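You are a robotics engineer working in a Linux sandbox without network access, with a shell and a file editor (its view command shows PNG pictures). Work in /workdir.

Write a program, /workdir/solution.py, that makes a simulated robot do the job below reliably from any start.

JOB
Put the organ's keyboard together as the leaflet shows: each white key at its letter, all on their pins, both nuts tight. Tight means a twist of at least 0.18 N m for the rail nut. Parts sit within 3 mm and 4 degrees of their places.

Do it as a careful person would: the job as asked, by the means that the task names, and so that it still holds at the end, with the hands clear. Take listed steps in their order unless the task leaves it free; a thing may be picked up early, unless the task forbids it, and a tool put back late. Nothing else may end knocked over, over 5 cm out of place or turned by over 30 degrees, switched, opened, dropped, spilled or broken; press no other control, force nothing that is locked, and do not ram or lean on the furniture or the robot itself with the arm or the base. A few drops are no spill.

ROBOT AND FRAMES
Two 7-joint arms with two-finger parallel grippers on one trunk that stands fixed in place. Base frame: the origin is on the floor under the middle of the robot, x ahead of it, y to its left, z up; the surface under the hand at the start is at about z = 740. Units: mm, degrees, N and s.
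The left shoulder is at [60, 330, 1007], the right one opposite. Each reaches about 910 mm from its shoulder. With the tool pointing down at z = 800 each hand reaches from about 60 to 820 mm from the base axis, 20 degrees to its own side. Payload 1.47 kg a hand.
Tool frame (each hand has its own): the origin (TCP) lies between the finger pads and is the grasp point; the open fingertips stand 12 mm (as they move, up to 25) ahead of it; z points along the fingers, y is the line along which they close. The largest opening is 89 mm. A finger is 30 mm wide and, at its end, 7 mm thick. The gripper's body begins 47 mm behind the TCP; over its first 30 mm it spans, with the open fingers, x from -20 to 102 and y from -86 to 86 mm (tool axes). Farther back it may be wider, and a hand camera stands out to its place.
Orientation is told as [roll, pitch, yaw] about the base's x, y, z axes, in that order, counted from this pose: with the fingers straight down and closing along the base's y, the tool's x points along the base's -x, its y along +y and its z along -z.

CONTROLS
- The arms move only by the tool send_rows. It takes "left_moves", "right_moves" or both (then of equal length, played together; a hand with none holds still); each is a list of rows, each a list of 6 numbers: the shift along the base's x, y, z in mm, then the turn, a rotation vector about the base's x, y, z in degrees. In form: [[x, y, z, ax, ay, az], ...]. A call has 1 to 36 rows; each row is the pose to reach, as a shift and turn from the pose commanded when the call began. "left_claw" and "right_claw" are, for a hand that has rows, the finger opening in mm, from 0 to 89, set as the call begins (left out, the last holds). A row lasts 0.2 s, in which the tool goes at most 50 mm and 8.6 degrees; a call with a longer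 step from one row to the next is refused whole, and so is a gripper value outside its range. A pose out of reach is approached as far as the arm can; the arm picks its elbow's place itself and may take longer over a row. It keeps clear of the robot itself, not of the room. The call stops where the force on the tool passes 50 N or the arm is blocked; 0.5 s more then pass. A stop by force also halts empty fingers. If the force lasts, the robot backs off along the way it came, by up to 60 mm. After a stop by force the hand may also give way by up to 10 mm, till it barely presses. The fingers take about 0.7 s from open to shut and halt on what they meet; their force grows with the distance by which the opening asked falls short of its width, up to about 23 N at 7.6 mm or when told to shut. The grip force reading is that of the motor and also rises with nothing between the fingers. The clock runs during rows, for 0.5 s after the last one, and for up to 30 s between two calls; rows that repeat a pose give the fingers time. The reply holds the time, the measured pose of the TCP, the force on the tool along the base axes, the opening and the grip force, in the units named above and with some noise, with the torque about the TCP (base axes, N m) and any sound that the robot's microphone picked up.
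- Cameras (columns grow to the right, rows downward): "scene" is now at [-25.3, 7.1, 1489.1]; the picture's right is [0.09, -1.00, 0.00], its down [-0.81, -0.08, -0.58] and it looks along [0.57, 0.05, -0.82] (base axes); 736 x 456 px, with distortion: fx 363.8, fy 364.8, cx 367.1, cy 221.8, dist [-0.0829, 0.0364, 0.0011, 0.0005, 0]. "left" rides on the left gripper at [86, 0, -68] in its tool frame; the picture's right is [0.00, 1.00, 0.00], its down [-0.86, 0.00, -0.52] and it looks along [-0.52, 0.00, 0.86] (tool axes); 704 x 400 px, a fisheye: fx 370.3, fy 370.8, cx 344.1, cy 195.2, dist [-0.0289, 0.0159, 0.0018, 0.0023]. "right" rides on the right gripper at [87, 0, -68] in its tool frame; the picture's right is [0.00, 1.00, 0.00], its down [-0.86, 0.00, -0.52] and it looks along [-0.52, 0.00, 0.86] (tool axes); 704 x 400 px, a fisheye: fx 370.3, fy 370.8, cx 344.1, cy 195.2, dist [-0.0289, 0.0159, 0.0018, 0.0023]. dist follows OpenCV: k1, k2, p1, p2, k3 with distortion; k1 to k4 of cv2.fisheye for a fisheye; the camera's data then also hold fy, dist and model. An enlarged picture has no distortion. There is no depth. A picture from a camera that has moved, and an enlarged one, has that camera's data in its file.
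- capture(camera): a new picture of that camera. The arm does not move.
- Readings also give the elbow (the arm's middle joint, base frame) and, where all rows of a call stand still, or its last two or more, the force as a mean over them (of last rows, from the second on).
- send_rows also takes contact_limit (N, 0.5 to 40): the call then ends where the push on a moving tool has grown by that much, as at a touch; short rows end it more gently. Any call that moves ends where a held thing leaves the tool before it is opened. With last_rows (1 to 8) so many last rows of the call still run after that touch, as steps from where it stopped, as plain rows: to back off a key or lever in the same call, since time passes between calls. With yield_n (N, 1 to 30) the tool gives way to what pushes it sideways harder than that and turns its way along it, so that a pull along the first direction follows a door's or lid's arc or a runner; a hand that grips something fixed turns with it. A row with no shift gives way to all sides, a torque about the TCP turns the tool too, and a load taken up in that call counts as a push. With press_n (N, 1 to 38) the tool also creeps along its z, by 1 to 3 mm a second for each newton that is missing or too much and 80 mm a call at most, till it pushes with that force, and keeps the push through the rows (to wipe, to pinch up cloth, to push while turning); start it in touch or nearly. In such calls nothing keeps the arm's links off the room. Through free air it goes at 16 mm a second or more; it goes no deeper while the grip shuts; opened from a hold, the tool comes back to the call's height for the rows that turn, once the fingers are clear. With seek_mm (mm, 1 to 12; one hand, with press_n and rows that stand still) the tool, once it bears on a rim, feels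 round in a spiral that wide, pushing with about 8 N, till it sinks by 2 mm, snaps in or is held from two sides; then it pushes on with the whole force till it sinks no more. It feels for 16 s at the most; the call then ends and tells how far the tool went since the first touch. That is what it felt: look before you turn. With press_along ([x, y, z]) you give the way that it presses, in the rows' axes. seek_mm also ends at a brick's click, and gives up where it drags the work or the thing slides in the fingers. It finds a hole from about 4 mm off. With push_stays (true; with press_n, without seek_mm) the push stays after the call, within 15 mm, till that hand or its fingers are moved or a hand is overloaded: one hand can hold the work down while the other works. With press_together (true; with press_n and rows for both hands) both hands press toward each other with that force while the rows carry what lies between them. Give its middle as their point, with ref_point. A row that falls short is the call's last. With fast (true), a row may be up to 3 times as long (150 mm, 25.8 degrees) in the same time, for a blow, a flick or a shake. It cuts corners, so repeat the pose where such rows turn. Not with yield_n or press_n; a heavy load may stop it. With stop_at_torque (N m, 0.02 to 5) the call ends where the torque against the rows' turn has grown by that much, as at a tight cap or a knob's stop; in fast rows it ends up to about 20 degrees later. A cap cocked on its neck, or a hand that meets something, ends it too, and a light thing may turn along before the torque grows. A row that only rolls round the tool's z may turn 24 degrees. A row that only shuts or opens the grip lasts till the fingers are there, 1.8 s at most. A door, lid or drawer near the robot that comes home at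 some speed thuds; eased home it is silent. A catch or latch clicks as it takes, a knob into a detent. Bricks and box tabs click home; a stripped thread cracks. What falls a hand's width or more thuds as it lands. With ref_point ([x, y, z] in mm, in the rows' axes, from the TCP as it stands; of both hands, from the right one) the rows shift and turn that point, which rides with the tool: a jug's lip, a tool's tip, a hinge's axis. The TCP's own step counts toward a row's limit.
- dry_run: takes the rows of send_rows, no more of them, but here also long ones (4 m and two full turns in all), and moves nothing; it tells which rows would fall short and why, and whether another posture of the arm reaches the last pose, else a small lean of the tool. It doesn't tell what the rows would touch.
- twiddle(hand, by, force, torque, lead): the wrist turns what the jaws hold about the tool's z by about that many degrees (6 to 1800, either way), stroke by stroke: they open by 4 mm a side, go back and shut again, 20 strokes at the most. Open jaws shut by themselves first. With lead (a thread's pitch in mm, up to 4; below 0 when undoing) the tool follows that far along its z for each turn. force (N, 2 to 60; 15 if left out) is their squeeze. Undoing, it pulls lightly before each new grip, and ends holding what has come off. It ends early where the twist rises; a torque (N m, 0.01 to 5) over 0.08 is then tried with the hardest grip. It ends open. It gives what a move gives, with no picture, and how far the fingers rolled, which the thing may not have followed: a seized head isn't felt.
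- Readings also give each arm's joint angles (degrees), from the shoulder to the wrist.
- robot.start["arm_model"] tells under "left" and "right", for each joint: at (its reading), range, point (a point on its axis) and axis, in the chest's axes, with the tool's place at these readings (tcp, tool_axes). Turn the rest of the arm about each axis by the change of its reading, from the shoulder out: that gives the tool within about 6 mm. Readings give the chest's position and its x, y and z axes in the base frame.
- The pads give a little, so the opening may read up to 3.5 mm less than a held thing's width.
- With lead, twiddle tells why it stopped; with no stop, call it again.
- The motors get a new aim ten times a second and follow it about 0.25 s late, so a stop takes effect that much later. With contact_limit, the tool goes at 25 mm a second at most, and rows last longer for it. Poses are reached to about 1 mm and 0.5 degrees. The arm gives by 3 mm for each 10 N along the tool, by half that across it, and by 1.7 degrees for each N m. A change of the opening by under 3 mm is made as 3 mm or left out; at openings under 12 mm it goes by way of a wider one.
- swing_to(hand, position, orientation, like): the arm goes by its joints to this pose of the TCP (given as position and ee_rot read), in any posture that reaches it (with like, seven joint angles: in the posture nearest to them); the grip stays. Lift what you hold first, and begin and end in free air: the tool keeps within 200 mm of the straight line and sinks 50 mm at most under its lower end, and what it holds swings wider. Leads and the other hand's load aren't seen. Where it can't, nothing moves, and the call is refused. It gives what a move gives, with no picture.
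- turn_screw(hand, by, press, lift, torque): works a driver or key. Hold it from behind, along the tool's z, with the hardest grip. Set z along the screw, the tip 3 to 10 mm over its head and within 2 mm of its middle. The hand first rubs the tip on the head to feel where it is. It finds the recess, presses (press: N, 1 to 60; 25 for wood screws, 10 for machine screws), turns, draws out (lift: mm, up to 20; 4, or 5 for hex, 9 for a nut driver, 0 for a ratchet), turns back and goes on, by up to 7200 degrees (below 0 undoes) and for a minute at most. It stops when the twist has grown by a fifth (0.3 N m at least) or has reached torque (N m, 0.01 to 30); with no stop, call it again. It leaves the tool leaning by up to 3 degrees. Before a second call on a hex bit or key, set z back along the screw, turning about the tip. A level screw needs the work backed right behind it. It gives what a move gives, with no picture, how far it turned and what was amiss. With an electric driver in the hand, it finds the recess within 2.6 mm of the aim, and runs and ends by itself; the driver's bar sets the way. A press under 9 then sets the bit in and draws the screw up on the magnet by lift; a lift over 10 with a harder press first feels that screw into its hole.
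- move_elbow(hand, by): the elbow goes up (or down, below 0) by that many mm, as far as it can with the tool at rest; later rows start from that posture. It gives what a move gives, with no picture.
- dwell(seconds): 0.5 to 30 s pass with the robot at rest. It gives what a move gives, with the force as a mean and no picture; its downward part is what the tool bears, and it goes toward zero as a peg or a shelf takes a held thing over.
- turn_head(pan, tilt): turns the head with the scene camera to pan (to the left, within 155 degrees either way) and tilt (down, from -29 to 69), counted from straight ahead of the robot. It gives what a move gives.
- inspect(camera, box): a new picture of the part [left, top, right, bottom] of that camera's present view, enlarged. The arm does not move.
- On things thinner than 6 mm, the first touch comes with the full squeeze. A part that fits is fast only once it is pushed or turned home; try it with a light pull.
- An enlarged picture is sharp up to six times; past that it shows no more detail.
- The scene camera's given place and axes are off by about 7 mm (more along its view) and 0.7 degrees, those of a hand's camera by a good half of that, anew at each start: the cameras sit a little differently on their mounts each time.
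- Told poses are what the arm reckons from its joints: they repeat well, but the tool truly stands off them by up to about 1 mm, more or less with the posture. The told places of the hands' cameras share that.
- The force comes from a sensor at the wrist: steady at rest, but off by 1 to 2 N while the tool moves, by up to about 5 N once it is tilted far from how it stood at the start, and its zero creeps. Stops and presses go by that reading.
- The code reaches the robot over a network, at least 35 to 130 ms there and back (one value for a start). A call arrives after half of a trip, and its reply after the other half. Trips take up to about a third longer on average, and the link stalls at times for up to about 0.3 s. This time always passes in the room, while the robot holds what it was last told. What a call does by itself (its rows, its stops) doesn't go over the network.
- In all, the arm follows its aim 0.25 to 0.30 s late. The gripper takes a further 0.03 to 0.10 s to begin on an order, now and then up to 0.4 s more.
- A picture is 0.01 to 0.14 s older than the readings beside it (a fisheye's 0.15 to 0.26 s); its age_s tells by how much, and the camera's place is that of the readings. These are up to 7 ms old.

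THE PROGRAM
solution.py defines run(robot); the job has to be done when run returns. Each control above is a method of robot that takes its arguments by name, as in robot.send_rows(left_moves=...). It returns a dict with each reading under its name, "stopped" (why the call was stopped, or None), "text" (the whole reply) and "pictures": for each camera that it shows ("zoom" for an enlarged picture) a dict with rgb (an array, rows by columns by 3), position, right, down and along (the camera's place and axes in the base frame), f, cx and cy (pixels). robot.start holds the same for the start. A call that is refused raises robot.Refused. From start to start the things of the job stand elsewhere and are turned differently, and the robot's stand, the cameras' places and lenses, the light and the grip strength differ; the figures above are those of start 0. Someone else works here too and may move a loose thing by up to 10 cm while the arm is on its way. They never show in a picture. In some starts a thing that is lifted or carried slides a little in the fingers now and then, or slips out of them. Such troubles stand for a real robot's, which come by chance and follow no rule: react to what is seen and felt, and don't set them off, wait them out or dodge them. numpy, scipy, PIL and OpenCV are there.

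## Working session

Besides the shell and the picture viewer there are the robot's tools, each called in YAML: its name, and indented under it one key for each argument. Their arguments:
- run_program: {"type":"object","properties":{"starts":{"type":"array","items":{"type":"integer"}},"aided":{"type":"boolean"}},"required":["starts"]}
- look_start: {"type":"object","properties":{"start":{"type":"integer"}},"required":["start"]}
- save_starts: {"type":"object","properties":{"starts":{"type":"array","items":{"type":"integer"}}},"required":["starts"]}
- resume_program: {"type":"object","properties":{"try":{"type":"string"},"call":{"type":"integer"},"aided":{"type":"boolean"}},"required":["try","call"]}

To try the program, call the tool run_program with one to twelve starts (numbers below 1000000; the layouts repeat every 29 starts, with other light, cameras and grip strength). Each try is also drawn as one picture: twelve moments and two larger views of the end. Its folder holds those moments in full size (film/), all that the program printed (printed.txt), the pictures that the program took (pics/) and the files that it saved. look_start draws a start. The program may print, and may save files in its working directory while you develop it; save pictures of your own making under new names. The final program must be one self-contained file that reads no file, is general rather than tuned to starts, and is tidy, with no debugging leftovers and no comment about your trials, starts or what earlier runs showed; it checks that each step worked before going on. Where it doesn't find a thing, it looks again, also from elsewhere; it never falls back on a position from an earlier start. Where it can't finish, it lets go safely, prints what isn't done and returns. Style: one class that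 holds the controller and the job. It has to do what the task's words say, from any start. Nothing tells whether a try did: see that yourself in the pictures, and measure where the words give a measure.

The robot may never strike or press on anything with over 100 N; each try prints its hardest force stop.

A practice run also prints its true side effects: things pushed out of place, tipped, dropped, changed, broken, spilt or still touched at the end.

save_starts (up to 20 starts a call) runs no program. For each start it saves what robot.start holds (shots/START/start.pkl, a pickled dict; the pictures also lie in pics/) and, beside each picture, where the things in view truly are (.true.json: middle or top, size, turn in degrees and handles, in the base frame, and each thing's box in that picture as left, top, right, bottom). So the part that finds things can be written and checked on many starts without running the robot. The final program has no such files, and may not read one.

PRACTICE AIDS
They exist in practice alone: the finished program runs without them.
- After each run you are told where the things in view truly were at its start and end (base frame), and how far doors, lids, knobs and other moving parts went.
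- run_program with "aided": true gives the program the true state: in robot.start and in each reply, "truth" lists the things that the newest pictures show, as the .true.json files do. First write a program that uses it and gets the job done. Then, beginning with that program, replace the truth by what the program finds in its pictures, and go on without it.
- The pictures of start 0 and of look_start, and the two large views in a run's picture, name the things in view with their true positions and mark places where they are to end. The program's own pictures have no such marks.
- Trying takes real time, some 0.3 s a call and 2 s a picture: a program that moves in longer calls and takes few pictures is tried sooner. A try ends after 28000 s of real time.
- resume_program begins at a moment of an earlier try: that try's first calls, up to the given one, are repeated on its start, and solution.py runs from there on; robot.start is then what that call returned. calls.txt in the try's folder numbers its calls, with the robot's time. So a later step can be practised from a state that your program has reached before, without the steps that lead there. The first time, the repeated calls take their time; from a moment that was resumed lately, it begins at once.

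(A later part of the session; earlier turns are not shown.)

```bash
cd /workdir && wc -l src/* && cat src/a_geometry.py src/b_models.py
```

```text
   90 src/a_geometry.py
  236 src/b_models.py
  168 src/c_vision.py
  201 src/d_finding.py
  164 src/d_strays.py
  146 src/e_plan.py
  824 src/f_job.py
 1829 total
"""Assembles the organ's keyboard: white keys, black keys, front strip, rail and two nuts.

The head camera finds the parts, the hand cameras measure them by fitting edge models to the
pictures, and every part is checked on its seat before the next one is fetched.
Poses are 4 x 4 matrices; units are mm, degrees, N and N m.
"""
import contextlib
import functools
import itertools
from collections import Counter
from types import SimpleNamespace as Record

import cv2
import numpy as np
from scipy import ndimage, optimize
from scipy.spatial import ConvexHull, KDTree
from scipy.spatial.transform import Rotation

Trouble = RuntimeError


# ---------------------------------------------------------------- geometry

def frame(shift=(0, 0, 0), turn=(0, 0, 0)):
    pose = np.eye(4)
    pose[:3, :3] = Rotation.from_rotvec(turn, degrees=True).as_matrix()
    pose[:3, 3] = shift
    return pose


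def flat(x=0.0, y=0.0, z=0.0, yaw=0.0):
    return frame((x, y, z), (0, 0, yaw))


def from_axes(position, x_axis, y_axis, z_axis):
    u, _, vt = np.linalg.svd(np.array([x_axis, y_axis, z_axis], float).T)
    pose = frame(position)
    pose[:3, :3] = u @ vt
    return pose


def inverse(pose):
    return np.linalg.inv(pose)


def carry(pose, points):
    return np.asarray(points, float) @ pose[:3, :3].T + pose[:3, 3]


def shifted(pose, shift):
    return frame(shift) @ pose


def raised(pose, height):
    return shifted(pose, (0, 0, height))


def turn_of(pose):
    return Rotation.from_matrix(pose[:3, :3]).as_rotvec(degrees=True)


def yaw_of(pose):
    return np.degrees(np.arctan2(pose[1, 0], pose[0, 0]))


def step_between(start, end):
    """Shift and rotation vector from start to end, in the base's axes."""
    return np.r_[end[:3, 3] - start[:3, 3], turn_of(end @ inverse(start))]


def apart(first, second):
    step = step_between(first, second)
    return np.linalg.norm(step[:3]), np.linalg.norm(step[3:])


def nudged(pose, change, pivot):
    """The pose after a small shift and a turn about pivot, all in its own axes."""
    return pose @ frame(pivot + change[:3], change[3:]) @ frame(-pivot)


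def unit(vector):
    return vector / np.linalg.norm(vector, axis=-1, keepdims=True)


def span(low, high, step):
    return np.linspace(low, high, int(np.ceil((high - low) / step)) + 1)


def around(reach, step):
    return span(-reach, reach, step)


# ---------------------------------------------------------------- models

def ring(outline, z):
    return np.c_[np.array(outline, float), np.full(len(outline), z)]


def rectangle(x0, x1, y0, y1):
    return [(x0, y0), (x1, y0), (x1, y1), (x0, y1)]


def polygon(x, y, radius, sides=12):
    angles = (np.arange(sides) + 0.5) * 2 * np.pi / sides
    return np.c_[x + radius * np.cos(angles), y + radius * np.sin(angles)]


def loop(points):
    return list(zip(points, np.roll(points, -1, axis=0)))


def prism(outline, z0, z1):
    low, high = ring(outline, z0), ring(outline, z1)
    return loop(low) + loop(high) + list(zip(low, high))


def block(x0, x1, y0, y1, z0, z1):
    return np.r_[ring(rectangle(x0, x1, y0, y1), z0), ring(rectangle(x0, x1, y0, y1), z1)]


def skin(low, high, spacing):
    """Points all over a box, each with the outward direction of its face."""
    rows = []
    for axis, side in itertools.product(range(3), (-1, 1)):
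        ranges = [span(a, b, spacing) for a, b in zip(low, high)]
        ranges[axis] = [(low if side < 0 else high)[axis]]
        rows += [(*point, *side * np.eye(3)[axis]) for point in itertools.product(*ranges)]
    return np.array(rows)


def upward(points):
    return np.c_[points, np.tile((0, 0, 1), (len(points), 1))]


def make_shape(edges, solids, spacing=4.0):
    """Edge points to fit, convex solids that hide things, and boxes and skin points that collide."""
    points, directions = [np.zeros((0, 3))], [np.zeros((0, 3))]
    for start, end in edges:
        length = np.linalg.norm(end - start)
        if length > 1:
            count = max(1, round(1.6 * np.sqrt(length)))
            points.append(np.linspace(start, end, count + 2)[1:-1])
            directions.append(np.tile((end - start) / length, (count, 1)))
    low = np.array([solid.min(0) for solid in solids])
    high = np.array([solid.max(0) for solid in solids])
    return Record(points=np.concatenate(points), directions=np.concatenate(directions),
                  solids=solids, planes=[ConvexHull(solid).equations for solid in solids],
                  centres=(low + high) / 2, halves=(high - low) / 2, corners=np.concatenate(solids),
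                  middle=(low.min(0) + high.max(0)) / 2, size=high.max(0) - low.min(0),
                  skin=np.concatenate([skin(a, b, spacing) for a, b in zip(low, high)]))


def top_side(shape, pose):
    """Points on those faces of a thing that look up."""
    return carry(pose, shape.skin[shape.skin[:, 3:] @ pose[2, :3] > 0.3, :3])


def distances(points, shape, pose):
    """How far points are from the boxes round a thing's solids."""
    outside = np.maximum(abs(carry(inverse(pose), points)[:, None] - shape.centres) - shape.halves, 0)
    return np.sqrt(np.square(outside).sum(2).min(1))


def white_key(head_middle, tail):
    """Origin under the rear hole, x from head to tail; tail is half the tail's width."""
    right, left = head_middle - 11.25, head_middle + 11.25
    outline = np.array([(-161, right), (-111.7, right), (-111.7, -tail), (10, -tail),
                        (10, tail), (-111.7, tail), (-111.7, left), (-161, left)])
    wood = ring([(-26.5, -tail), (10, -tail), (10, tail), (-26.5, tail)], 17.7)
    edges = (loop(ring(np.minimum(outline, (-26.5, 99)), 18.4)) + loop(ring(outline, 0))
             + list(zip(ring(outline, 0), ring(outline, 17.7))) + list(zip(wood, wood[1:]))
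             + loop(ring(rectangle(-2.4, 2.4, -2, 2), 17.7)))
    return make_shape(edges, [block(-161, -111.7, right, left, 0, 18.4),
                              block(-161, -26.5, -tail, tail, 0, 18.4),
                              block(-30, 10, -tail, tail, 0, 17.7)])


def black_key():
    foot, top = ring(rectangle(-110.2, -27.8, -5.3, 5.3), 17.8), ring(rectangle(-106, -28, -4.95, 4.95), 28.9)
    edges = (prism(rectangle(-110, 9.8, -5.87, 5.87), 0, 17.8) + loop(top) + list(zip(foot, top))
             + loop(ring(rectangle(-2.5, 2.5, -2.2, 2.2), 17.8)))
    return make_shape(edges, [block(-110, 9.8, -5.87, 5.87, 0, 17.8), np.r_[foot, top]])


def rail():
    edges = prism(rectangle(-126, 126, -8.8, 8.8), 0, 11.7)
    for x in (-112.3, 112.3):
        edges += loop(ring(polygon(x, 0, 4.1), 11.7))
    return make_shape(edges, [block(-126, 126, -8.8, 8.8, 0, 11.7)])


def strip():
    return make_shape(prism(rectangle(-110, 110, -5, 5), 0, 22), [block(-110, 110, -5, 5, 0, 22)])


def nut():
    knob, collar, hole = (polygon(0, 0, radius) for radius in (12.7, 7.5, 3.1))
    edges = [edge for outline, z in ((knob, 5), (knob, 16), (hole, 16), (collar, 0), (hole, 0))
             for edge in loop(ring(outline, z))]
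    return make_shape(edges, [np.r_[ring(knob, 5), ring(knob, 16)], np.r_[ring(collar, 0), ring(collar, 5)]])


def bed():
    """Origin at table level under the middle of the rear pins, x away from the player."""
    edges = prism(rectangle(-183.6, 29.4, -127.6, 127.6), 0, 12)
    solids = [block(-183.6, 29.4, -127.6, 127.6, 0, 12), block(-91, -68, -149, 149, 0, 7)]
    for x0, x1 in ((-156, -76), (-14.5, 14)):
        edges += loop(ring(rectangle(x0, x1, -96, 96), FELT))
        solids.append(block(x0, x1, -96, 96, 12, FELT))
    front_post = [(-181.8, 98.5), (-174.6, 98.5), (-174.6, 110.7), (-163.3, 110.7),
                  (-163.3, 98.5), (-156.2, 98.5), (-156.2, 125.8), (-181.8, 125.8)]
    for side in (1, -1):
        edges += prism(np.multiply(front_post, (1, side)), 12, 34.4)
        edges += prism(np.multiply(rectangle(-31.7, 15.7, 98.7, 125.7), (1, side)), 12, POST_TOP)
        solids += [solid * (1, side, 1) for solid in (
            block(-181.8, -174.6, 98.5, 125.8, 12, 34.4), block(-163.3, -156.2, 98.5, 125.8, 12, 34.4),
            block(-181.8, -156.2, 110.7, 125.8, 12, 34.4), block(-31.7, 15.7, 98.7, 125.7, 12, POST_TOP),
            block(STUD_X - 3, STUD_X + 3, STUD_Y - 3, STUD_Y + 3, POST_TOP, STUD_TOP))]
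    shape = make_shape(edges, solids, spacing=6)
    pins = [ring([(x, y) for y in around(87, 4)], z) for x, z in ((0, PIN_TOP), (-90, 32), (-128, 32))]
    studs = [(STUD_X, y, z) for y in (-STUD_Y, STUD_Y) for z in span(POST_TOP, STUD_TOP, 5)]
    shape.skin = np.r_[shape.skin, upward(np.concatenate([*pins, studs]))]
    return shape


def leaflet():
    """Origin in the middle of its foot; it leans back along x."""
    face = np.array([(0, -210, 0), (0, 210, 0), (148, 210, 258), (148, -210, 258)], float)
    shape = make_shape(loop(face), [np.r_[face, face + (3, 0, 0)]], spacing=500)
    shape.skin = upward([(148 * u, y, 258 * u) for u in span(0, 1, 0.035) for y in around(210, 10)])
    return shape


def tips_ahead(opening):
    """How far the fingertips stand ahead of the TCP."""
    return np.sqrt(60 ** 2 - (opening / 2 - 7.5) ** 2) - 34.9


@functools.lru_cache(maxsize=None)
def gripper(opening):
    tip, pad = tips_ahead(opening), opening / 2
    finger = [block(-15, 15, pad, pad + 7.5, tip - 9, tip), block(-15, 15, pad, pad + 13, tip - 25, tip - 9),
              block(-15, 15, pad, pad + 26, tip - 45, tip - 25), block(-20, 20, pad, pad + 45, -77, -20)]
    body = [block(-30, 30, -60, 60, -200, -47), block(65, 108, -22, 22, -105, -47),
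            block(-65, -30, -22, 22, -122, -78), block(-50, 50, -50, 50, -300, -120)]
    shape = make_shape([], finger + [solid * (1, -1, 1) for solid in finger] + body, spacing=12)
    shape.planes = shape.planes[:9]
    return shape


TABLE = 740.0
FELT, PIN_TOP, POST_TOP, RAIL_TOP, THREAD_TOP, STUD_TOP = 21.5, 46.5, 41.6, 53.3, 60.0, 73.5
STUD_X, STUD_Y = -15.9, 111.9
BED, LEAFLET = bed(), leaflet()

# White keys by letter: y of the rear pin and half the tail's width. The shape tells the letter.
WHITE_KEYS = {'C': (86.78, 6.73), 'D': (58.75, 6.73), 'E': (30.72, 6.73), 'F': (16.85, 6.15),
              'G': (-10.04, 6.15), 'A': (-36.95, 6.15), 'B': (-63.85, 6.15), 'wide C': (-82.25, 11.25)}
BLACK_PINS = (72.76, 44.74, 3.4, -23.5, -50.4)

# Each kind of part: its shape, and where along it the fingers may take it, the steadiest place first.
KINDS = {name: Record(shape=white_key(82.25 - 23.5 * place - pin, tail),
                      holds=(-80, -68, -92, -55, -42, -25, -8, -140))
         for place, (name, (pin, tail)) in enumerate(WHITE_KEYS.items())}
KINDS.update(
    black=Record(shape=black_key(), holds=(-60, -72, -46, -88, -98, -8, 2)),
    strip=Record(shape=strip(), holds=(0, 25, -25, 50, -50, 75, -75, 95, -95)),
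    rail=Record(shape=rail(), holds=(0, 25, -25, 50, -50, 75, -75, 105, -105)),
    nut=Record(shape=nut(), holds=(0,)))


# ---------------------------------------------------------------- the arms

SHOULDERS = {'left': np.array([60, 330, 1007.0]), 'right': np.array([60, -330, 1007.0])}
OTHER = {'left': 'right', 'right': 'left'}
DOWN = np.diag([-1.0, 1.0, -1.0, 1.0])
HAND_CAMERA = from_axes((86, 0, -68), (0, 1, 0), (-0.8565, 0, -0.516), (-0.516, 0, 0.8565))
MOST_STRETCH, MOST_TWIST = 646, 166


def arm_plane(hand, position, pointing):
    """The outward direction across the tool, and how far the arm is stretched."""
    wrist = position - 247 * pointing - SHOULDERS[hand]
    along = wrist @ pointing
    across = wrist - along * pointing
    return unit(across), np.hypot(along, np.linalg.norm(across) - 76)


def twist_of(hand, tool):
    """The last joint's share of a tool pose: 0 with the camera outward."""
    outward, _ = arm_plane(hand, tool[:3, 3], tool[:3, 2])
    return np.degrees(np.arctan2(np.cross(outward, tool[:3, 0]) @ tool[:3, 2], outward @ tool[:3, 0]))


def stretch_of(hand, tool):
    return arm_plane(hand, tool[:3, 3], tool[:3, 2])[1]


def reaches(hand, tool, spare=6):
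    return stretch_of(hand, tool) < MOST_STRETCH - spare and abs(twist_of(hand, tool)) < MOST_TWIST - spare


def tool_pose(hand, position, pointing, twist):
    outward, _ = arm_plane(hand, position, pointing)
    x_axis = Rotation.from_rotvec(pointing * twist, degrees=True).apply(outward)
    return from_axes(position, x_axis, np.cross(pointing, x_axis), pointing)


def resting(hand):
    return tool_pose(hand, SHOULDERS[hand] + (200, 0, 230), DOWN[:3, 2], 0)


def glide(hand, start, end, stride=40.0):
    """Poses along a straight way, turning the wrist through the middle of its range."""
    twists = twist_of(hand, start), twist_of(hand, end)
    count = max(1, int(np.ceil(apart(start, end)[0] / stride)))
    while True:
        poses = [start]
        for u in np.arange(1, count) / count:
            blend = start * (1 - u) + end * u
            poses.append(tool_pose(hand, blend[:3, 3], unit(blend[:3, 2]), np.interp(u, (0, 1), twists)))
        poses.append(end)
        widest = max(apart(a, b)[1] for a, b in zip(poses, poses[1:]))
        if widest < 8:
            return poses[1:]
        count = max(count + 1, int(count * widest / 8))
```

```bash
cd /workdir && cat src/e_plan.py
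```

```text
# ---------------------------------------------------------------- grips and seats

LOOK_OPENING, LOOK_HEIGHT = 50, 70
NUT_OPENING = 34
PITCHES = (0, 8, -8, 16, -16, 25, -25, 35, -35, 45, -45)


def side_frame(name, side):
    """Axes in a part's frame with z out of one of its sides, which are counted in quarter turns from its top."""
    return frame((0, 0, 10.5), (0, 90 * side, 0)) if name == 'nut' else frame(turn=(90 * side, 0, 0))


def sides_up(part):
    """The sides of a part that the fingers can come from, the most level first."""
    ups = [(part.pose @ side_frame(part.name, side))[2, 2] for side in range(4)]
    return [side for side in np.argsort(ups)[::-1].tolist() if ups[side] >= min(0.55, max(ups))]


def lying(name, side):
    """A part's pose on a level with one side up and its middle over the origin."""
    turned = inverse(side_frame(name, side))
    corners = carry(turned, KINDS[name].shape.corners)
    return shifted(turned, -corners.min(0) - np.ptp(corners, axis=0) * (0.5, 0.5, 0))


def lies_on_something(part):
    on_table = carry(lying(part.name, sides_up(part)[0]), KINDS[part.name].shape.middle)
    return centre_of(part)[2] > TABLE + on_table[2] + 5


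def make_grip(name, side, hold, pitch, yaw):
    """Fingers across a part at hold, coming from one side and leaning by pitch along it; pose is the tool's."""
    facing, lean = side_frame(name, side), np.sin(np.radians(pitch))
    solids = [carry(inverse(facing), solid) for solid in KINDS[name].shape.solids]
    corners = np.concatenate([each for each in solids if each[:, 0].min() - 14 < hold < each[:, 0].max() + 14])
    flanks = corners[:, 1].min(), corners[:, 1].max()
    top = min(corners[abs(corners[:, 1] - flank) < 1, 2].max() for flank in flanks)
    depth = min((12 if side else 8) + 10 * abs(lean), top - corners[:, 2].min() - 2.5)
    anchor = (8 if name == 'nut' and side % 2 else 14) * lean
    width = flanks[1] - flanks[0]
    pose = (facing @ flat(hold, np.mean(flanks), top - depth + (15 - abs(anchor)) * abs(lean), yaw)
            @ frame(turn=(0, pitch, 0)) @ DOWN @ frame((anchor, 0, -tips_ahead(width))))
    return Record(pose=pose, side=side, hold=hold, pitch=pitch, width=width,
                  cost=abs(pitch) + 0.2 * abs(hold - KINDS[name].holds[0]))


@functools.lru_cache(maxsize=None)
def grips_for(name, side):
    """All grips on one side of a kind of part, the steadiest first."""
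    pitches = PITCHES + (55, -55) if name == 'nut' and side else PITCHES
    grips = [make_grip(name, side, *choice) for choice in itertools.product(KINDS[name].holds, pitches, (0, 180))]
    return sorted(grips, key=lambda grip: grip.cost)


def spins_for(name, side):
    """The turns about the upright by which a grip stays the same grip."""
    return range(0, 180, 30) if name == 'nut' and side % 2 == 0 else STILL


def drawn_back(tool, distance):
    """The pose as nearly above as the fingers can go while they stay on both sides of a part."""
    return shifted(tool, distance * unit((0, 0, 1) - tool[2, 1] * tool[:3, 1]))


def taking_over(giver, name, grip):
    """The other hand's grip on a toppled bar, a quarter turn nearer to its top than the giver's; or None.

    The two hands lean by 45 degrees, each from its own side, and both cameras point away from the robot.
    """
    facing = grip[:3, 1] * (1 if giver == 'left' else -1)
    side = max(range(4), key=lambda each: side_frame(name, each)[:3, 2] @ facing)
    for other in grips_for(name, side) if side != 2 and abs(grip[0, 2]) < 0.35 else ():
        stagger = other.pose[0, 3] - grip[0, 3]
        between_bodies = abs(stagger) + 70 * grip[0, 2] * np.sign(stagger)
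        if other.pitch == 0 and other.pose[0, 0] * grip[0, 0] > 0 and min(abs(stagger), between_bodies) > 54:
            return other
    return None


@functools.lru_cache(maxsize=None)
def turnings(name, side):
    """The hands and grips that get a toppled part a quarter turn nearer to upright.

    A bar is handed over; a nut is taken with the tool leaning one way and set down with it leaning the other.
    """
    def turns(hand, grip):
        if name == 'nut':
            return abs(grip.pitch) == 55 and (side == 2 or grip.pose[2, 2] < 0)
        return taking_over(hand, name, grip.pose) is not None

    return [Record(hand=hand, grip=grip, pose=None, cost=0)
            for grip, hand in itertools.product(grips_for(name, side), SHOULDERS) if turns(hand, grip)]


def seats_in_order():
    """The leaflet's steps: what goes where on the bed.

    A part is let down from entry above its seat, and may be let go once all of it is below engaged.
    Probes are the points on its top that a fingertip checks; bias keeps a key off its neighbour.
    """
    def seat(label, name, pose, entry, engaged, probes=(), turns=1, bias=flat()):
        return Record(label=label, name=name, entry=entry, engaged=engaged, bias=bias, part=None, done=False,
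                      poses=[pose @ flat(yaw=360 * k / turns) for k in range(turns)],
                      probes=[pose @ frame(point) for point in probes])

    seats = [seat(f'key {name}', name, flat(0, pin, FELT), 30, 16.5,
                  [(-140, KINDS[name].shape.centres[0][1], 18.4), (-45, 0, 18.4)],
                  bias=flat() if name == 'C' else flat(y=-0.4, yaw=0.25))
             for name, (pin, _) in WHITE_KEYS.items()]
    seats += [seat(f'black key {number}', 'black', flat(0, pin, FELT), 32, 16.5, [(-90, 0, 28.9), (-45, 0, 28.9)])
              for number, pin in enumerate(BLACK_PINS, 1)]
    seats += [seat('front strip', 'strip', flat(-168.95, 0, 12, 90), 33, 20, [(75, 4, 22), (-75, 4, 22)], 2),
              seat('hold-down rail', 'rail', flat(STUD_X, 0, POST_TOP, 90), 37, 23, [(75, 0, 11.7), (-75, 0, 11.7)], 2)]
    return seats + [seat(f'{side} nut', 'nut', flat(STUD_X, y, THREAD_TOP), 18.5, 8.5, turns=12)
                    for side, y in (('left', STUD_Y), ('right', -STUD_Y))]


def misplaced(name, pose, place):
    """How far each end of a part is from where it would be at a place."""
    shape = KINDS[name].shape
    ends = [(0, 0, 0), (0, 0, 16)] if name == 'nut' else shape.middle + np.outer((0.5, -0.5), (shape.size[0], 0, 0))
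    return carry(pose, ends) - carry(place, ends)


def gap(shape, pose, room):
    """The free distance between a shape and the table, the walls and the room's points with their margins."""
    corners = carry(pose, shape.corners)
    low, high = corners.min(0), corners.max(0)
    free = min(low[2] - TABLE, low[1] - room.walls[0][1], *(room.walls[1] - high[:2]), 30)
    near = room.points[((room.points[:, :3] > low - 40) & (room.points[:, :3] < high + 40)).all(1)]
    return (distances(near[:, :3], shape, pose) - near[:, 3]).min(initial=free)


def free_places(name, side, near, room):
    """Poses of a part with one side up on the bare table in front of the robot, the nearest first."""
    shape, pose = KINDS[name].shape, lying(name, side)
    half = carry(pose, shape.corners).max(0)[:2]
    for x, y in sorted(itertools.product(span(340, 620, 40), around(360, 40)), key=lambda at: np.hypot(*(at - near))):
        nearby = room.points[np.hypot(*(room.points[:, :2] - (x, y)).T) < half[0] + 50, :3]
        for yaw in range(0, 360, 30):
            place = flat(x, y, TABLE, yaw)
            if (carry(place @ pose, shape.corners)[:, 0].min() > room.walls[0][0] + 60
                    and not (abs(carry(inverse(place), nearby)[:, :2]) < half + 25).all(1).any()):
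                yield place @ pose
```

```bash
cd /workdir && sed -n 1,430p src/f_job.py
```

```text
# ---------------------------------------------------------------- the controller and the job

class KeyboardAssembler:
    HEAD_POSES = ((0, 53), (16, 48), (-16, 48))
    TIGHT = 0.22
    ATTEMPTS = 16

    def __init__(self, robot):
        self.robot = robot
        self.reading = robot.start
        self.lenses = robot.start['pictures']
        self.aim = {hand: self.tool(hand) for hand in SHOULDERS}
        self.mount = {camera: np.eye(4) for camera in ('scene', *SHOULDERS)}
        self.table = self.bed = self.leaflet = self.held = None
        self.clutter = np.zeros((0, 3))
        self.seats = seats_in_order()
        self.loose, self.lost, self.failed = [], [], []
        self.leads, self.scans = self.look_around(), 0

    # ---- moving

    def tool(self, hand):
        turn = Rotation.from_euler('xyz', self.reading[f'{hand}_ee_rot'], degrees=True)
        return frame(self.reading[f'{hand}_position'], turn.as_rotvec(degrees=True)) @ DOWN

    def width(self, hand):
        return self.reading[f'{hand}_gripper_width']

    def send(self, hand, poses, opening=None, **options):
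        """Plays poses as rows; returns why the robot stopped, or None."""
        claw = {} if opening is None else {f'{hand}_claw': float(opening)}
        for first in range(0, len(poses), 36):
            batch = poses[first:first + 36]
            rows = [step_between(self.aim[hand], pose).tolist() for pose in batch]
            self.reading = self.robot.send_rows(**{f'{hand}_moves': rows}, **claw, **options)
            stopped, claw = self.reading['stopped'], {}
            distance, angle = apart(self.tool(hand), batch[-1])
            self.aim[hand] = self.tool(hand) if stopped or distance > 3 or angle > 1.5 else batch[-1]
            if stopped:
                break
        if stopped and self.held:
            self.reading = self.robot.dwell(seconds=0.5)
        self.check_held()
        return stopped

    def move(self, hand, poses, opening=None):
        """A move through free air, which has to arrive."""
        stopped = self.send(hand, poses + poses[-1:], opening)
        distance, angle = apart(self.tool(hand), poses[-1])
        if stopped or distance > 5 or angle > 3:
            self.failed.append((hand, poses[-1]))
            raise Trouble(f'the {hand} hand did not arrive: {stopped or "it fell short"}')

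    def straight(self, hand, target, stride=40):
        self.move(hand, glide(hand, self.aim[hand], target, stride))

    def feel(self, hand, target, limit):
        """Goes slowly to a pose until something pushes back; returns the distance left."""
        self.send(hand, glide(hand, self.aim[hand], target, 2.5) + [target], contact_limit=limit)
        return apart(self.tool(hand), target)[0]

    def rise(self, hand, height):
        """Goes straight up to a height above the table, unless the hand is higher."""
        if (short := TABLE + height - self.aim[hand][2, 3]) > 1:
            self.send(hand, glide(hand, self.aim[hand], raised(self.aim[hand], short), 15))

    def set_fingers(self, hand, opening):
        self.send(hand, [self.aim[hand]], opening)
        return self.width(hand)

    def swing(self, hand, tool):
        """Goes to a pose by the joints, into the plain posture with the elbow on top."""
        mirror = 1 if hand == 'right' else -1
        x, y, _ = tool[:3, 3] - SHOULDERS[hand]
        like = [mirror * np.degrees(np.arctan2(y, x)), -40, 0, 105, 0, 80, mirror * twist_of(hand, tool)]
        turn = Rotation.from_matrix((tool @ DOWN)[:3, :3]).as_euler('xyz', degrees=True)
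        self.reading = self.robot.swing_to(hand=hand, position=tool[:3, 3].tolist(), orientation=turn.tolist(),
                                           like=[float(angle) for angle in like])
        self.aim[hand] = self.tool(hand)
        self.check_held()

    def parked(self, hand):
        return apart(self.aim[hand], resting(hand))[0] < 10

    def park(self, hand):
        """Takes a hand up and out of the way of the other hand and of the head camera."""
        if not self.parked(hand):
            self.rise(hand, 115)
            x, _, z = self.aim[hand][:3, 3]
            clear = shifted(self.aim[hand], (-np.clip(x - 550, 0, 150), 0, max(0, TABLE + 200 - z)))
            self.send(hand, glide(hand, self.aim[hand], clear))
            self.swing(hand, resting(hand))

    def set_out(self, hand, target):
        """Clears the way for a hand and sets its posture; a drifted elbow would wind up the shoulder."""
        if not self.held or self.held.hand == hand:
            self.park(OTHER[hand])
        if self.parked(hand):
            via = 0.75 * target[:3, 3] + 0.25 * resting(hand)[:3, 3]
            via[2] = max(via[2], TABLE + 220)
            self.swing(hand, tool_pose(hand, via, DOWN[:3, 2], twist_of(hand, target)))
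        elif apart(self.aim[hand], target)[0] > 100:
            if abs(self.reading[f'{hand}_joint angles'][2]) > 18:
                self.reading = self.robot.move_elbow(hand=hand, by=150)
            if abs(self.reading[f'{hand}_joint angles'][2]) > 40:
                self.rise(hand, 130)
                self.swing(hand, self.aim[hand])

    def travel(self, hand, target, opening=None):
        """Goes to a pose by a way that keeps the hand and its load clear of everything known."""
        self.set_out(hand, target)
        start, room = self.aim[hand], self.room()
        fingers = gripper(round(max(opening or 0, self.width(hand))))
        load = self.held if self.held and self.held.hand == hand else None

        def clearance(tool):
            free = gap(KINDS[load.name].shape, tool @ inverse(load.grip), room) if load else 30
            return min(free, gap(fingers, tool, room), MOST_STRETCH + 1 - stretch_of(hand, tool))

        wanted, best = min(8, clearance(start), clearance(target)) - 0.5, None
        lowest = 0 if apart(start, target)[0] < 200 else 105
        for level, pull in itertools.product((lowest, 115, 135, 170, 240, 320), (0, 70, 160, 260)):
            ends = [raised(pose, max(0, TABLE + level - pose[2, 3])) for pose in (start, target)]
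            pulled = [shifted(pose, (-np.clip(pose[0, 3] - 330, 0, pull), 0, 0)) for pose in ends]
            stops = [start, ends[0], *pulled, ends[1], target]
            legs = [(a, b) for a, b in zip(stops, stops[1:]) if max(apart(a, b)) > 0.01]
            if any(abs(twist_of(hand, b)) > 168 for _, b in legs):
                continue
            free = wanted
            for pose in itertools.chain.from_iterable(glide(hand, a, b, 14) for a, b in legs):
                free = min(free, clearance(pose))
                if best and free <= best[0]:
                    break
            if best is None or free > best[0]:
                best = free, legs
            if free >= wanted:
                break
        if best is None or best[0] < min(wanted, 0.5):
            self.failed.append((hand, target))
            raise Trouble(f'the {hand} hand has no free way')
        poses = [pose for a, b in best[1] for pose in glide(hand, a, b, 30 if load else 45) + [b]]
        self.move(hand, poses or [target], opening)

    def settle(self, place):
        """Brings the held part to a place as exactly as the joints' friction lets it."""
        hand = self.held.hand
        aim = target = place @ self.held.grip
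        for _ in range(5):
            self.straight(hand, aim)
            error = misplaced(self.held.name, self.held_pose(), place)
            if abs(error[:, :2]).max() < 0.45 and abs(error[:, 2]).max() < 1.2:
                return
            step = 0.7 * step_between(self.tool(hand), target)
            aim = frame(aim[:3, 3] + step[:3], step[3:]) @ frame(-aim[:3, 3]) @ aim

    # ---- what is known of the room

    def things(self, without=()):
        """The organ, the leaflet and the parts, each as (shape, pose)."""
        parts = [seat.part for seat in self.seats if seat.part] + self.loose
        return [(BED, self.bed), (LEAFLET, self.leaflet),
                *solids_of(part for part in parts if all(part is not other for other in without))]

    def room(self, without=()):
        """Points on everything in the way, each with the margin to keep from it."""
        clouds = [(top_side(shape, pose), 4 if shape is LEAFLET else 0.5) for shape, pose in self.things(without)]
        points = [np.c_[cloud, np.full(len(cloud), margin)] for cloud, margin in [*clouds, (self.clutter, 8)]]
        return Record(points=np.concatenate(points), walls=(self.table[0] - 20, self.table[1] + 20))

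    def missing(self):
        """The names of the parts that are still needed and whose place is not known."""
        needed = Counter(seat.name for seat in self.seats if not seat.part)
        return list((needed - Counter(part.name for part in self.loose)).elements())

    def forget(self, part):
        self.loose = [other for other in self.loose if other is not part]
        for seat in self.seats:
            if seat.part is part:
                seat.part = None

    def lose(self, part):
        """Notes that a part has to be looked for round the place where it was last."""
        self.forget(part)
        self.lost.append(centre_of(part))

    def held_pose(self):
        return self.tool(self.held.hand) @ inverse(self.held.grip)

    def unhold(self):
        part, self.held = Record(name=self.held.name, pose=self.held_pose()), None
        return part

    def check_held(self):
        if self.held and self.width(self.held.hand) < self.held.width - 4:
            part = self.unhold()
            self.lose(part)
            self.leads = self.look_around()
            raise Trouble(f'the {part.name} part slipped out of the fingers')

    # ---- looking

    def picture(self, camera, box):
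        shot = self.robot.inspect(camera=camera, box=[float(side) for side in box])['pictures']['zoom']
        view = make_view(shot, [(gripper(round(self.width(hand))), self.tool(hand)) for hand in SHOULDERS])
        view.pose = (view.pose if camera == 'scene' else self.tool(camera) @ HAND_CAMERA) @ self.mount[camera]
        return view

    def overview(self, pan, tilt):
        """The table from the head camera, stitched from enlarged pictures."""
        for hand in SHOULDERS:
            self.park(hand)
        self.reading = self.robot.turn_head(pan=pan, tilt=tilt)
        boxes = [(0, 0, 736, 456)] + [(x, y, x + 246, y + 152) for y in (75, 210) for x in (10, 245, 480)]
        return stitch([self.picture('scene', box) for box in boxes], 1100)

    def close_up(self, hand, points):
        """A hand camera's picture that holds as much of the points as it can."""
        lens = self.lenses[hand]
        local = carry(inverse(self.tool(hand) @ HAND_CAMERA), points)
        slopes = (local[:, :2] / np.maximum(local[:, 2:], 10)).clip(-1.2, 1.2)
        middle = ((slopes.min(0) + slopes.max(0)) / 2).clip(-0.5, 0.5)
        half = np.clip(np.ptp(slopes, axis=0).max() * 0.55, 0.4, 0.95)
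        rays = middle + [(-half, 0), (half, 0), (0, 0)]
        radius = np.linalg.norm(rays, axis=1, keepdims=True) + 1e-9
        pixels = lens['f'] * np.arctan(radius) * rays / radius + (lens['cx'], lens['cy'])
        row = np.clip((pixels[:, 1].min() + pixels[:, 1].max()) / 2, 8, 392)
        return self.picture(hand, (max(pixels[0, 0], 0), row - 8, min(pixels[1, 0], 704), row + 8))

    def get_bearings(self):
        """Finds table, organ and leaflet, calibrates the three cameras on the organ, and finds the parts."""
        for pan, tilt in self.HEAD_POSES:
            view = self.overview(pan, tilt)
            try:
                seen = find_bed(view)
                self.table, self.leaflet = find_table(view), find_leaflet(view, seen)
                break
            except Trouble as trouble:
                print(f'{trouble}; looking again')
        else:
            raise Trouble('organ and leaflet were not found')
        self.bed = flat(*seen[:2, 3], TABLE, yaw_of(seen))
        self.bed = flat(*np.mean([self.calibrate(hand) for hand in SHOULDERS], axis=0))
        self.mount['scene'] = inverse(view.pose) @ self.bed @ inverse(seen) @ view.pose
        view.pose = view.pose @ self.mount['scene']
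        self.table, self.leaflet = find_table(view), find_leaflet(view, self.bed)
        self.loose, self.clutter = find_parts(view, self.missing(), self.things(), self.table)

    def calibrate(self, hand):
        """Finds how a hand's camera sits from views all round the organ; returns the organ's x, y, z and yaw."""
        sightings, room, blockers = [], self.room(), self.things()[1:]
        offsets = around(28, 2), around(28, 2), around(12, 4), STILL, STILL, around(1.5, 1.5)
        for twist, height in ((-135, 150), (-45, 150), (45, 150), (135, 150), (90, 190), (0, 190), (-90, 190)):
            tool = tool_pose(hand, carry(self.bed, (-85, 0, height)), DOWN[:3, 2], twist) @ frame((30, 0, 0))
            while stretch_of(hand, tool) > 625 or gap(gripper(89), tool, room) < 20:
                tool = tool_pose(hand, tool[:3, 3] + 10 * unit(SHOULDERS[hand] - tool[:3, 3]), DOWN[:3, 2], twist)
            self.travel(hand, tool, 89)
            view = self.close_up(hand, carry(self.bed, BED.corners))
            pose = search([view], BED, self.bed, blockers, offsets)
            found = fit([view], BED, pose, blockers, (10, 10, 10, 2, 2, 2), (10, 8, 6, 4, 3, 2, 2))
            if found.support > 0.45:
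                sightings.append((view.pose, inverse(view.pose) @ found.pose))
            if len(sightings) == 4:
                break
        if len(sightings) < 3:
            raise Trouble(f'the {hand} camera does not make out the organ')

        def misfit(x):
            errors = [step_between(camera @ frame(x[:3], x[3:6]) @ seen, flat(*x[6:])) / np.repeat((0.6, 0.15), 3)
                      for camera, seen in sightings]
            return np.concatenate([*errors, x[:6] / np.repeat((8, 1), 3), [(x[8] - TABLE) / 0.3]])

        x = optimize.least_squares(misfit, np.r_[np.zeros(6), self.bed[:3, 3], yaw_of(self.bed)], loss='soft_l1').x
        self.mount[hand] = frame(x[:3], x[3:6])
        return x[6:]

    def sight(self, hand, part):
        """Measures a loose part and its neighbours with the hand camera above it, and makes sure of its kind."""
        view = self.close_up(hand, carry(part.pose, KINDS[part.name].shape.corners * 1.1))
        blockers = self.things([part])
        if stands_on_table(part.pose):
            whites = [seat.name for seat in self.seats if seat.name in WHITE_KEYS and not seat.part]
            found = match(view, whites if part.name in whites else [part.name], middle_of(part.name, part.pose),
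                          blockers, (9, 9, 15 if part.name == 'nut' else 3))[0]
        else:
            found = refit([view], part, blockers)
        if found.support < 0.5 or letter_shows(view, found.name, found.pose, blockers) is False:
            self.lose(part)
            raise Trouble(f'the {part.name} part does not lie as it was seen')
        for other in self.loose:
            if other.name == found.name != part.name:
                other.name = part.name
        part.name, part.pose = found.name, found.pose
        for other in self.loose:
            if other is not part and stands_on_table(other.pose) and near_each_other(part, other):
                seen = match(view, [other.name], middle_of(other.name, other.pose), self.things([other]), (3, 6, 1.5))[0]
                if seen.support > 0.6 and seen.seen > 50:
                    other.pose = seen.pose

    def look_down_on(self, centre):
        """Four pictures from a hand camera above a point of the table, from other places each time."""
        self.scans += 1
        hand = min(SHOULDERS, key=lambda each: np.linalg.norm(SHOULDERS[each] - centre))
        outward, room = unit((centre - SHOULDERS[hand]) * (1, 1, 0)), self.room()
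        tool = tool_pose(hand, centre + (0, 0, 200), unit(0.45 * outward - (0, 0, 1)), 0)
        tool = shifted(tool, centre + (0, 0, 300 + 15 * (self.scans % 3)) - (tool @ HAND_CAMERA)[:3, 3])
        tools = [shifted(tool, carry(flat(yaw=yaw + 30 * self.scans), 45 * outward)) for yaw in range(0, 360, 90)]
        for _ in range(40):
            if all(reaches(hand, tool) and gap(gripper(89), tool, room) > 15 for tool in tools):
                break
            tools = [shifted(tool, 10 * unit((400, 0, TABLE) - centre)) for tool in tools]
        views = []
        for tool in tools:
            self.travel(hand, tool, 89)
            views.append(self.picture(hand, (75, 187, 613, 203)))
        return views

    def scan(self, centre):
        """Finds the parts round a point of the table afresh, however they lie."""
        centre = np.r_[np.clip(centre[:2], self.table[0] + 60, self.table[1] - 60), TABLE]
        views = self.look_down_on(centre)
        for part in self.loose:
            if np.linalg.norm(centre_of(part) - centre) < SCAN_REACH:
                found = refit(views, part, self.things([part]))
                if found.support > 0.55:
                    part.pose = found.pose
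                elif found.support < 0.4 and found.seen > len(KINDS[part.name].shape.points):
                    self.forget(part)
        points = relief(views, centre)
        while self.missing() and (found := find_stray(views, self.missing(), points, self.things(), self.table)):
            self.loose.append(found)
            self.clutter = self.clutter[distances(self.clutter, KINDS[found.name].shape, found.pose) > 75]

    def look_around(self):
        """Leads to the missing parts: places to scan, each with the part that the head camera takes to be there."""
        for pan, tilt in self.HEAD_POSES:
            view = self.overview(pan, tilt)
            parts, self.clutter = find_parts(view, self.missing(), self.things(), self.table)
            places = [carry(self.bed, BED.middle)]
            yield from ((centre_of(part), part) for part in parts)
            for patch in odd_patches(view, self.things(), self.table):
                if len(places) < 6 and np.linalg.norm(places - patch.mean(0), axis=1).min() > 100:
                    places.append(patch.mean(0))
            yield from ((place, None) for place in places)

    def account_for_parts(self):
        """Scans where parts were lost, and follows the leads as long as any part is missing."""
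        while self.lost:
            self.scan(self.lost.pop())
        while self.missing() and (lead := next(self.leads, None)):
            place, part = lead
            self.scan(place)
            if part and part.name in self.missing():
                self.loose.append(part)

    def bed_in(self, view):
        """The organ's pose as this very picture shows it, so that the arm's and the camera's errors cancel."""
        blockers = self.things()[1:] + ([(KINDS[self.held.name].shape, self.held_pose())] if self.held else [])
        offsets = around(3, 0.6), around(3, 0.6), around(2, 1), STILL, STILL, STILL
        pose = search([view], BED, self.bed, blockers, offsets)
        return fit([view], BED, pose, blockers, np.repeat((1.5, 0.2), 3), (5, 4, 3, 2, 2), self.bed).pose

    def measure_held(self, also=np.zeros((0, 3))):
        """Finds how the part lies in the fingers; it may have slid along them or tipped between them."""
        held, expected, blockers = self.held, self.held_pose(), self.things()
        shape = KINDS[held.name].shape
        view = self.close_up(held.hand, np.r_[carry(expected, shape.corners), also])
        axes = [0, 1, 2, 3, 4, 5] if abs(held.grip[1, 1]) > 0.7 else [0, 2, 1, 3, 5, 4]
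        fits = []
        for reach, rise, tip in ((2, 2, 2), (8, 5, 8), (24, 9, 21)):
            offsets = (around(reach, 1 + reach / 40), around(0.6, 0.6), around(rise, 1 + rise / 20),
                       STILL, around(tip, 1 + tip / 40), STILL)
            pose = search([view], shape, expected, blockers, [offsets[axis] for axis in axes])
            fits.append(fit([view], shape, pose, blockers, np.take((2, 0.7, 1, 0.5, 1.5, 0.5), axes), (5, 4, 3, 2, 2)))
            fits[-1].support -= reach / 300
            if fits[-1].support > 0.65:
                break
        found = max(fits, key=lambda each: each.support)
        held.measured = found.support > 0.45
        if not held.measured:
            raise Trouble(f'the {held.name} part does not lie in the fingers as it should')
        held.grip = inverse(found.pose) @ self.tool(held.hand)
        return view

    # ---- planning

    def strain(self, hand, tool):
        """A cost for poses near the arm's limits, and for those like one that has failed."""
        steps = [step_between(tool, pose) for other, pose in self.failed if other == hand]
        alike = sum(np.hypot(*step[:2]) < 15 and np.linalg.norm(step[3:]) < 10 for step in steps)
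        return max(0, abs(twist_of(hand, tool)) - 135) / 3 + max(0, stretch_of(hand, tool) - 610) / 3 + 25 * alike

    def approach(self, hand, part, grip, room, turn=0):
        """The tool pose and the opening to take a part with a grip, or None. A turn skews the fingers to a bar."""
        pivot = side_frame(part.name, grip.side) @ flat(grip.hold)
        tool = part.pose @ pivot @ flat(yaw=turn) @ inverse(pivot) @ grip.pose
        look, skew = drawn_back(tool, LOOK_HEIGHT), 0 if part.name == 'nut' else turn
        lean = np.degrees(np.arccos(np.clip(-tool[2, 2], -1, 1)))
        if lean > 62 or not (reaches(hand, tool) and reaches(hand, look)) or gap(gripper(LOOK_OPENING), look, room) < 4:
            return None
        for spare in (25, 35, 45, 55) if skew else (9, 5):
            opening = min(round(grip.width + spare), 89)
            if gap(gripper(opening), tool, room) > 1 and gap(gripper(opening), drawn_back(tool, 20), room) > 1:
                cost = grip.cost + 8 * (spare == 5) + abs(skew) + max(0, lean - abs(grip.pitch)) / 2
                return Record(hand=hand, part=part, grip=grip, tool=tool, opening=opening, seat_pose=None,
                              cost=cost + self.strain(hand, tool))
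        return None

    @staticmethod
    def release_height(seat, hand, grip, width, place, room, spare):
        """How far above its place a part must be let go for the fingers to stay clear, or None."""
        tool, fingers = place @ grip, gripper(round(width + 4.5))
        if reaches(hand, tool, spare) and reaches(hand, raised(tool, seat.entry + 20), spare):
            for height in span(0, min(seat.engaged - 3, 17), 1):
                if gap(fingers, raised(tool, height), room) > 0.6:
                    return height
        return None

    def ways(self, name, side):
        """The hands and grips that get a part with this side up to its seat, or else nearer to upright."""
        if side:
            return turnings(name, side)
        seat = next(seat for seat in self.seats if seat.name == name and not seat.part)
        room, ways = self.room(self.loose), []
        for hand, grip in itertools.product(SHOULDERS, grips_for(name, 0)):
            options = []
            for pose in seat.poses if abs(grip.pitch) <= 25 and grip.cost <= 38 else ():
                height = self.release_height(seat, hand, grip.pose, grip.width, self.bed @ pose, room, 10)
                if height is not None:
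```

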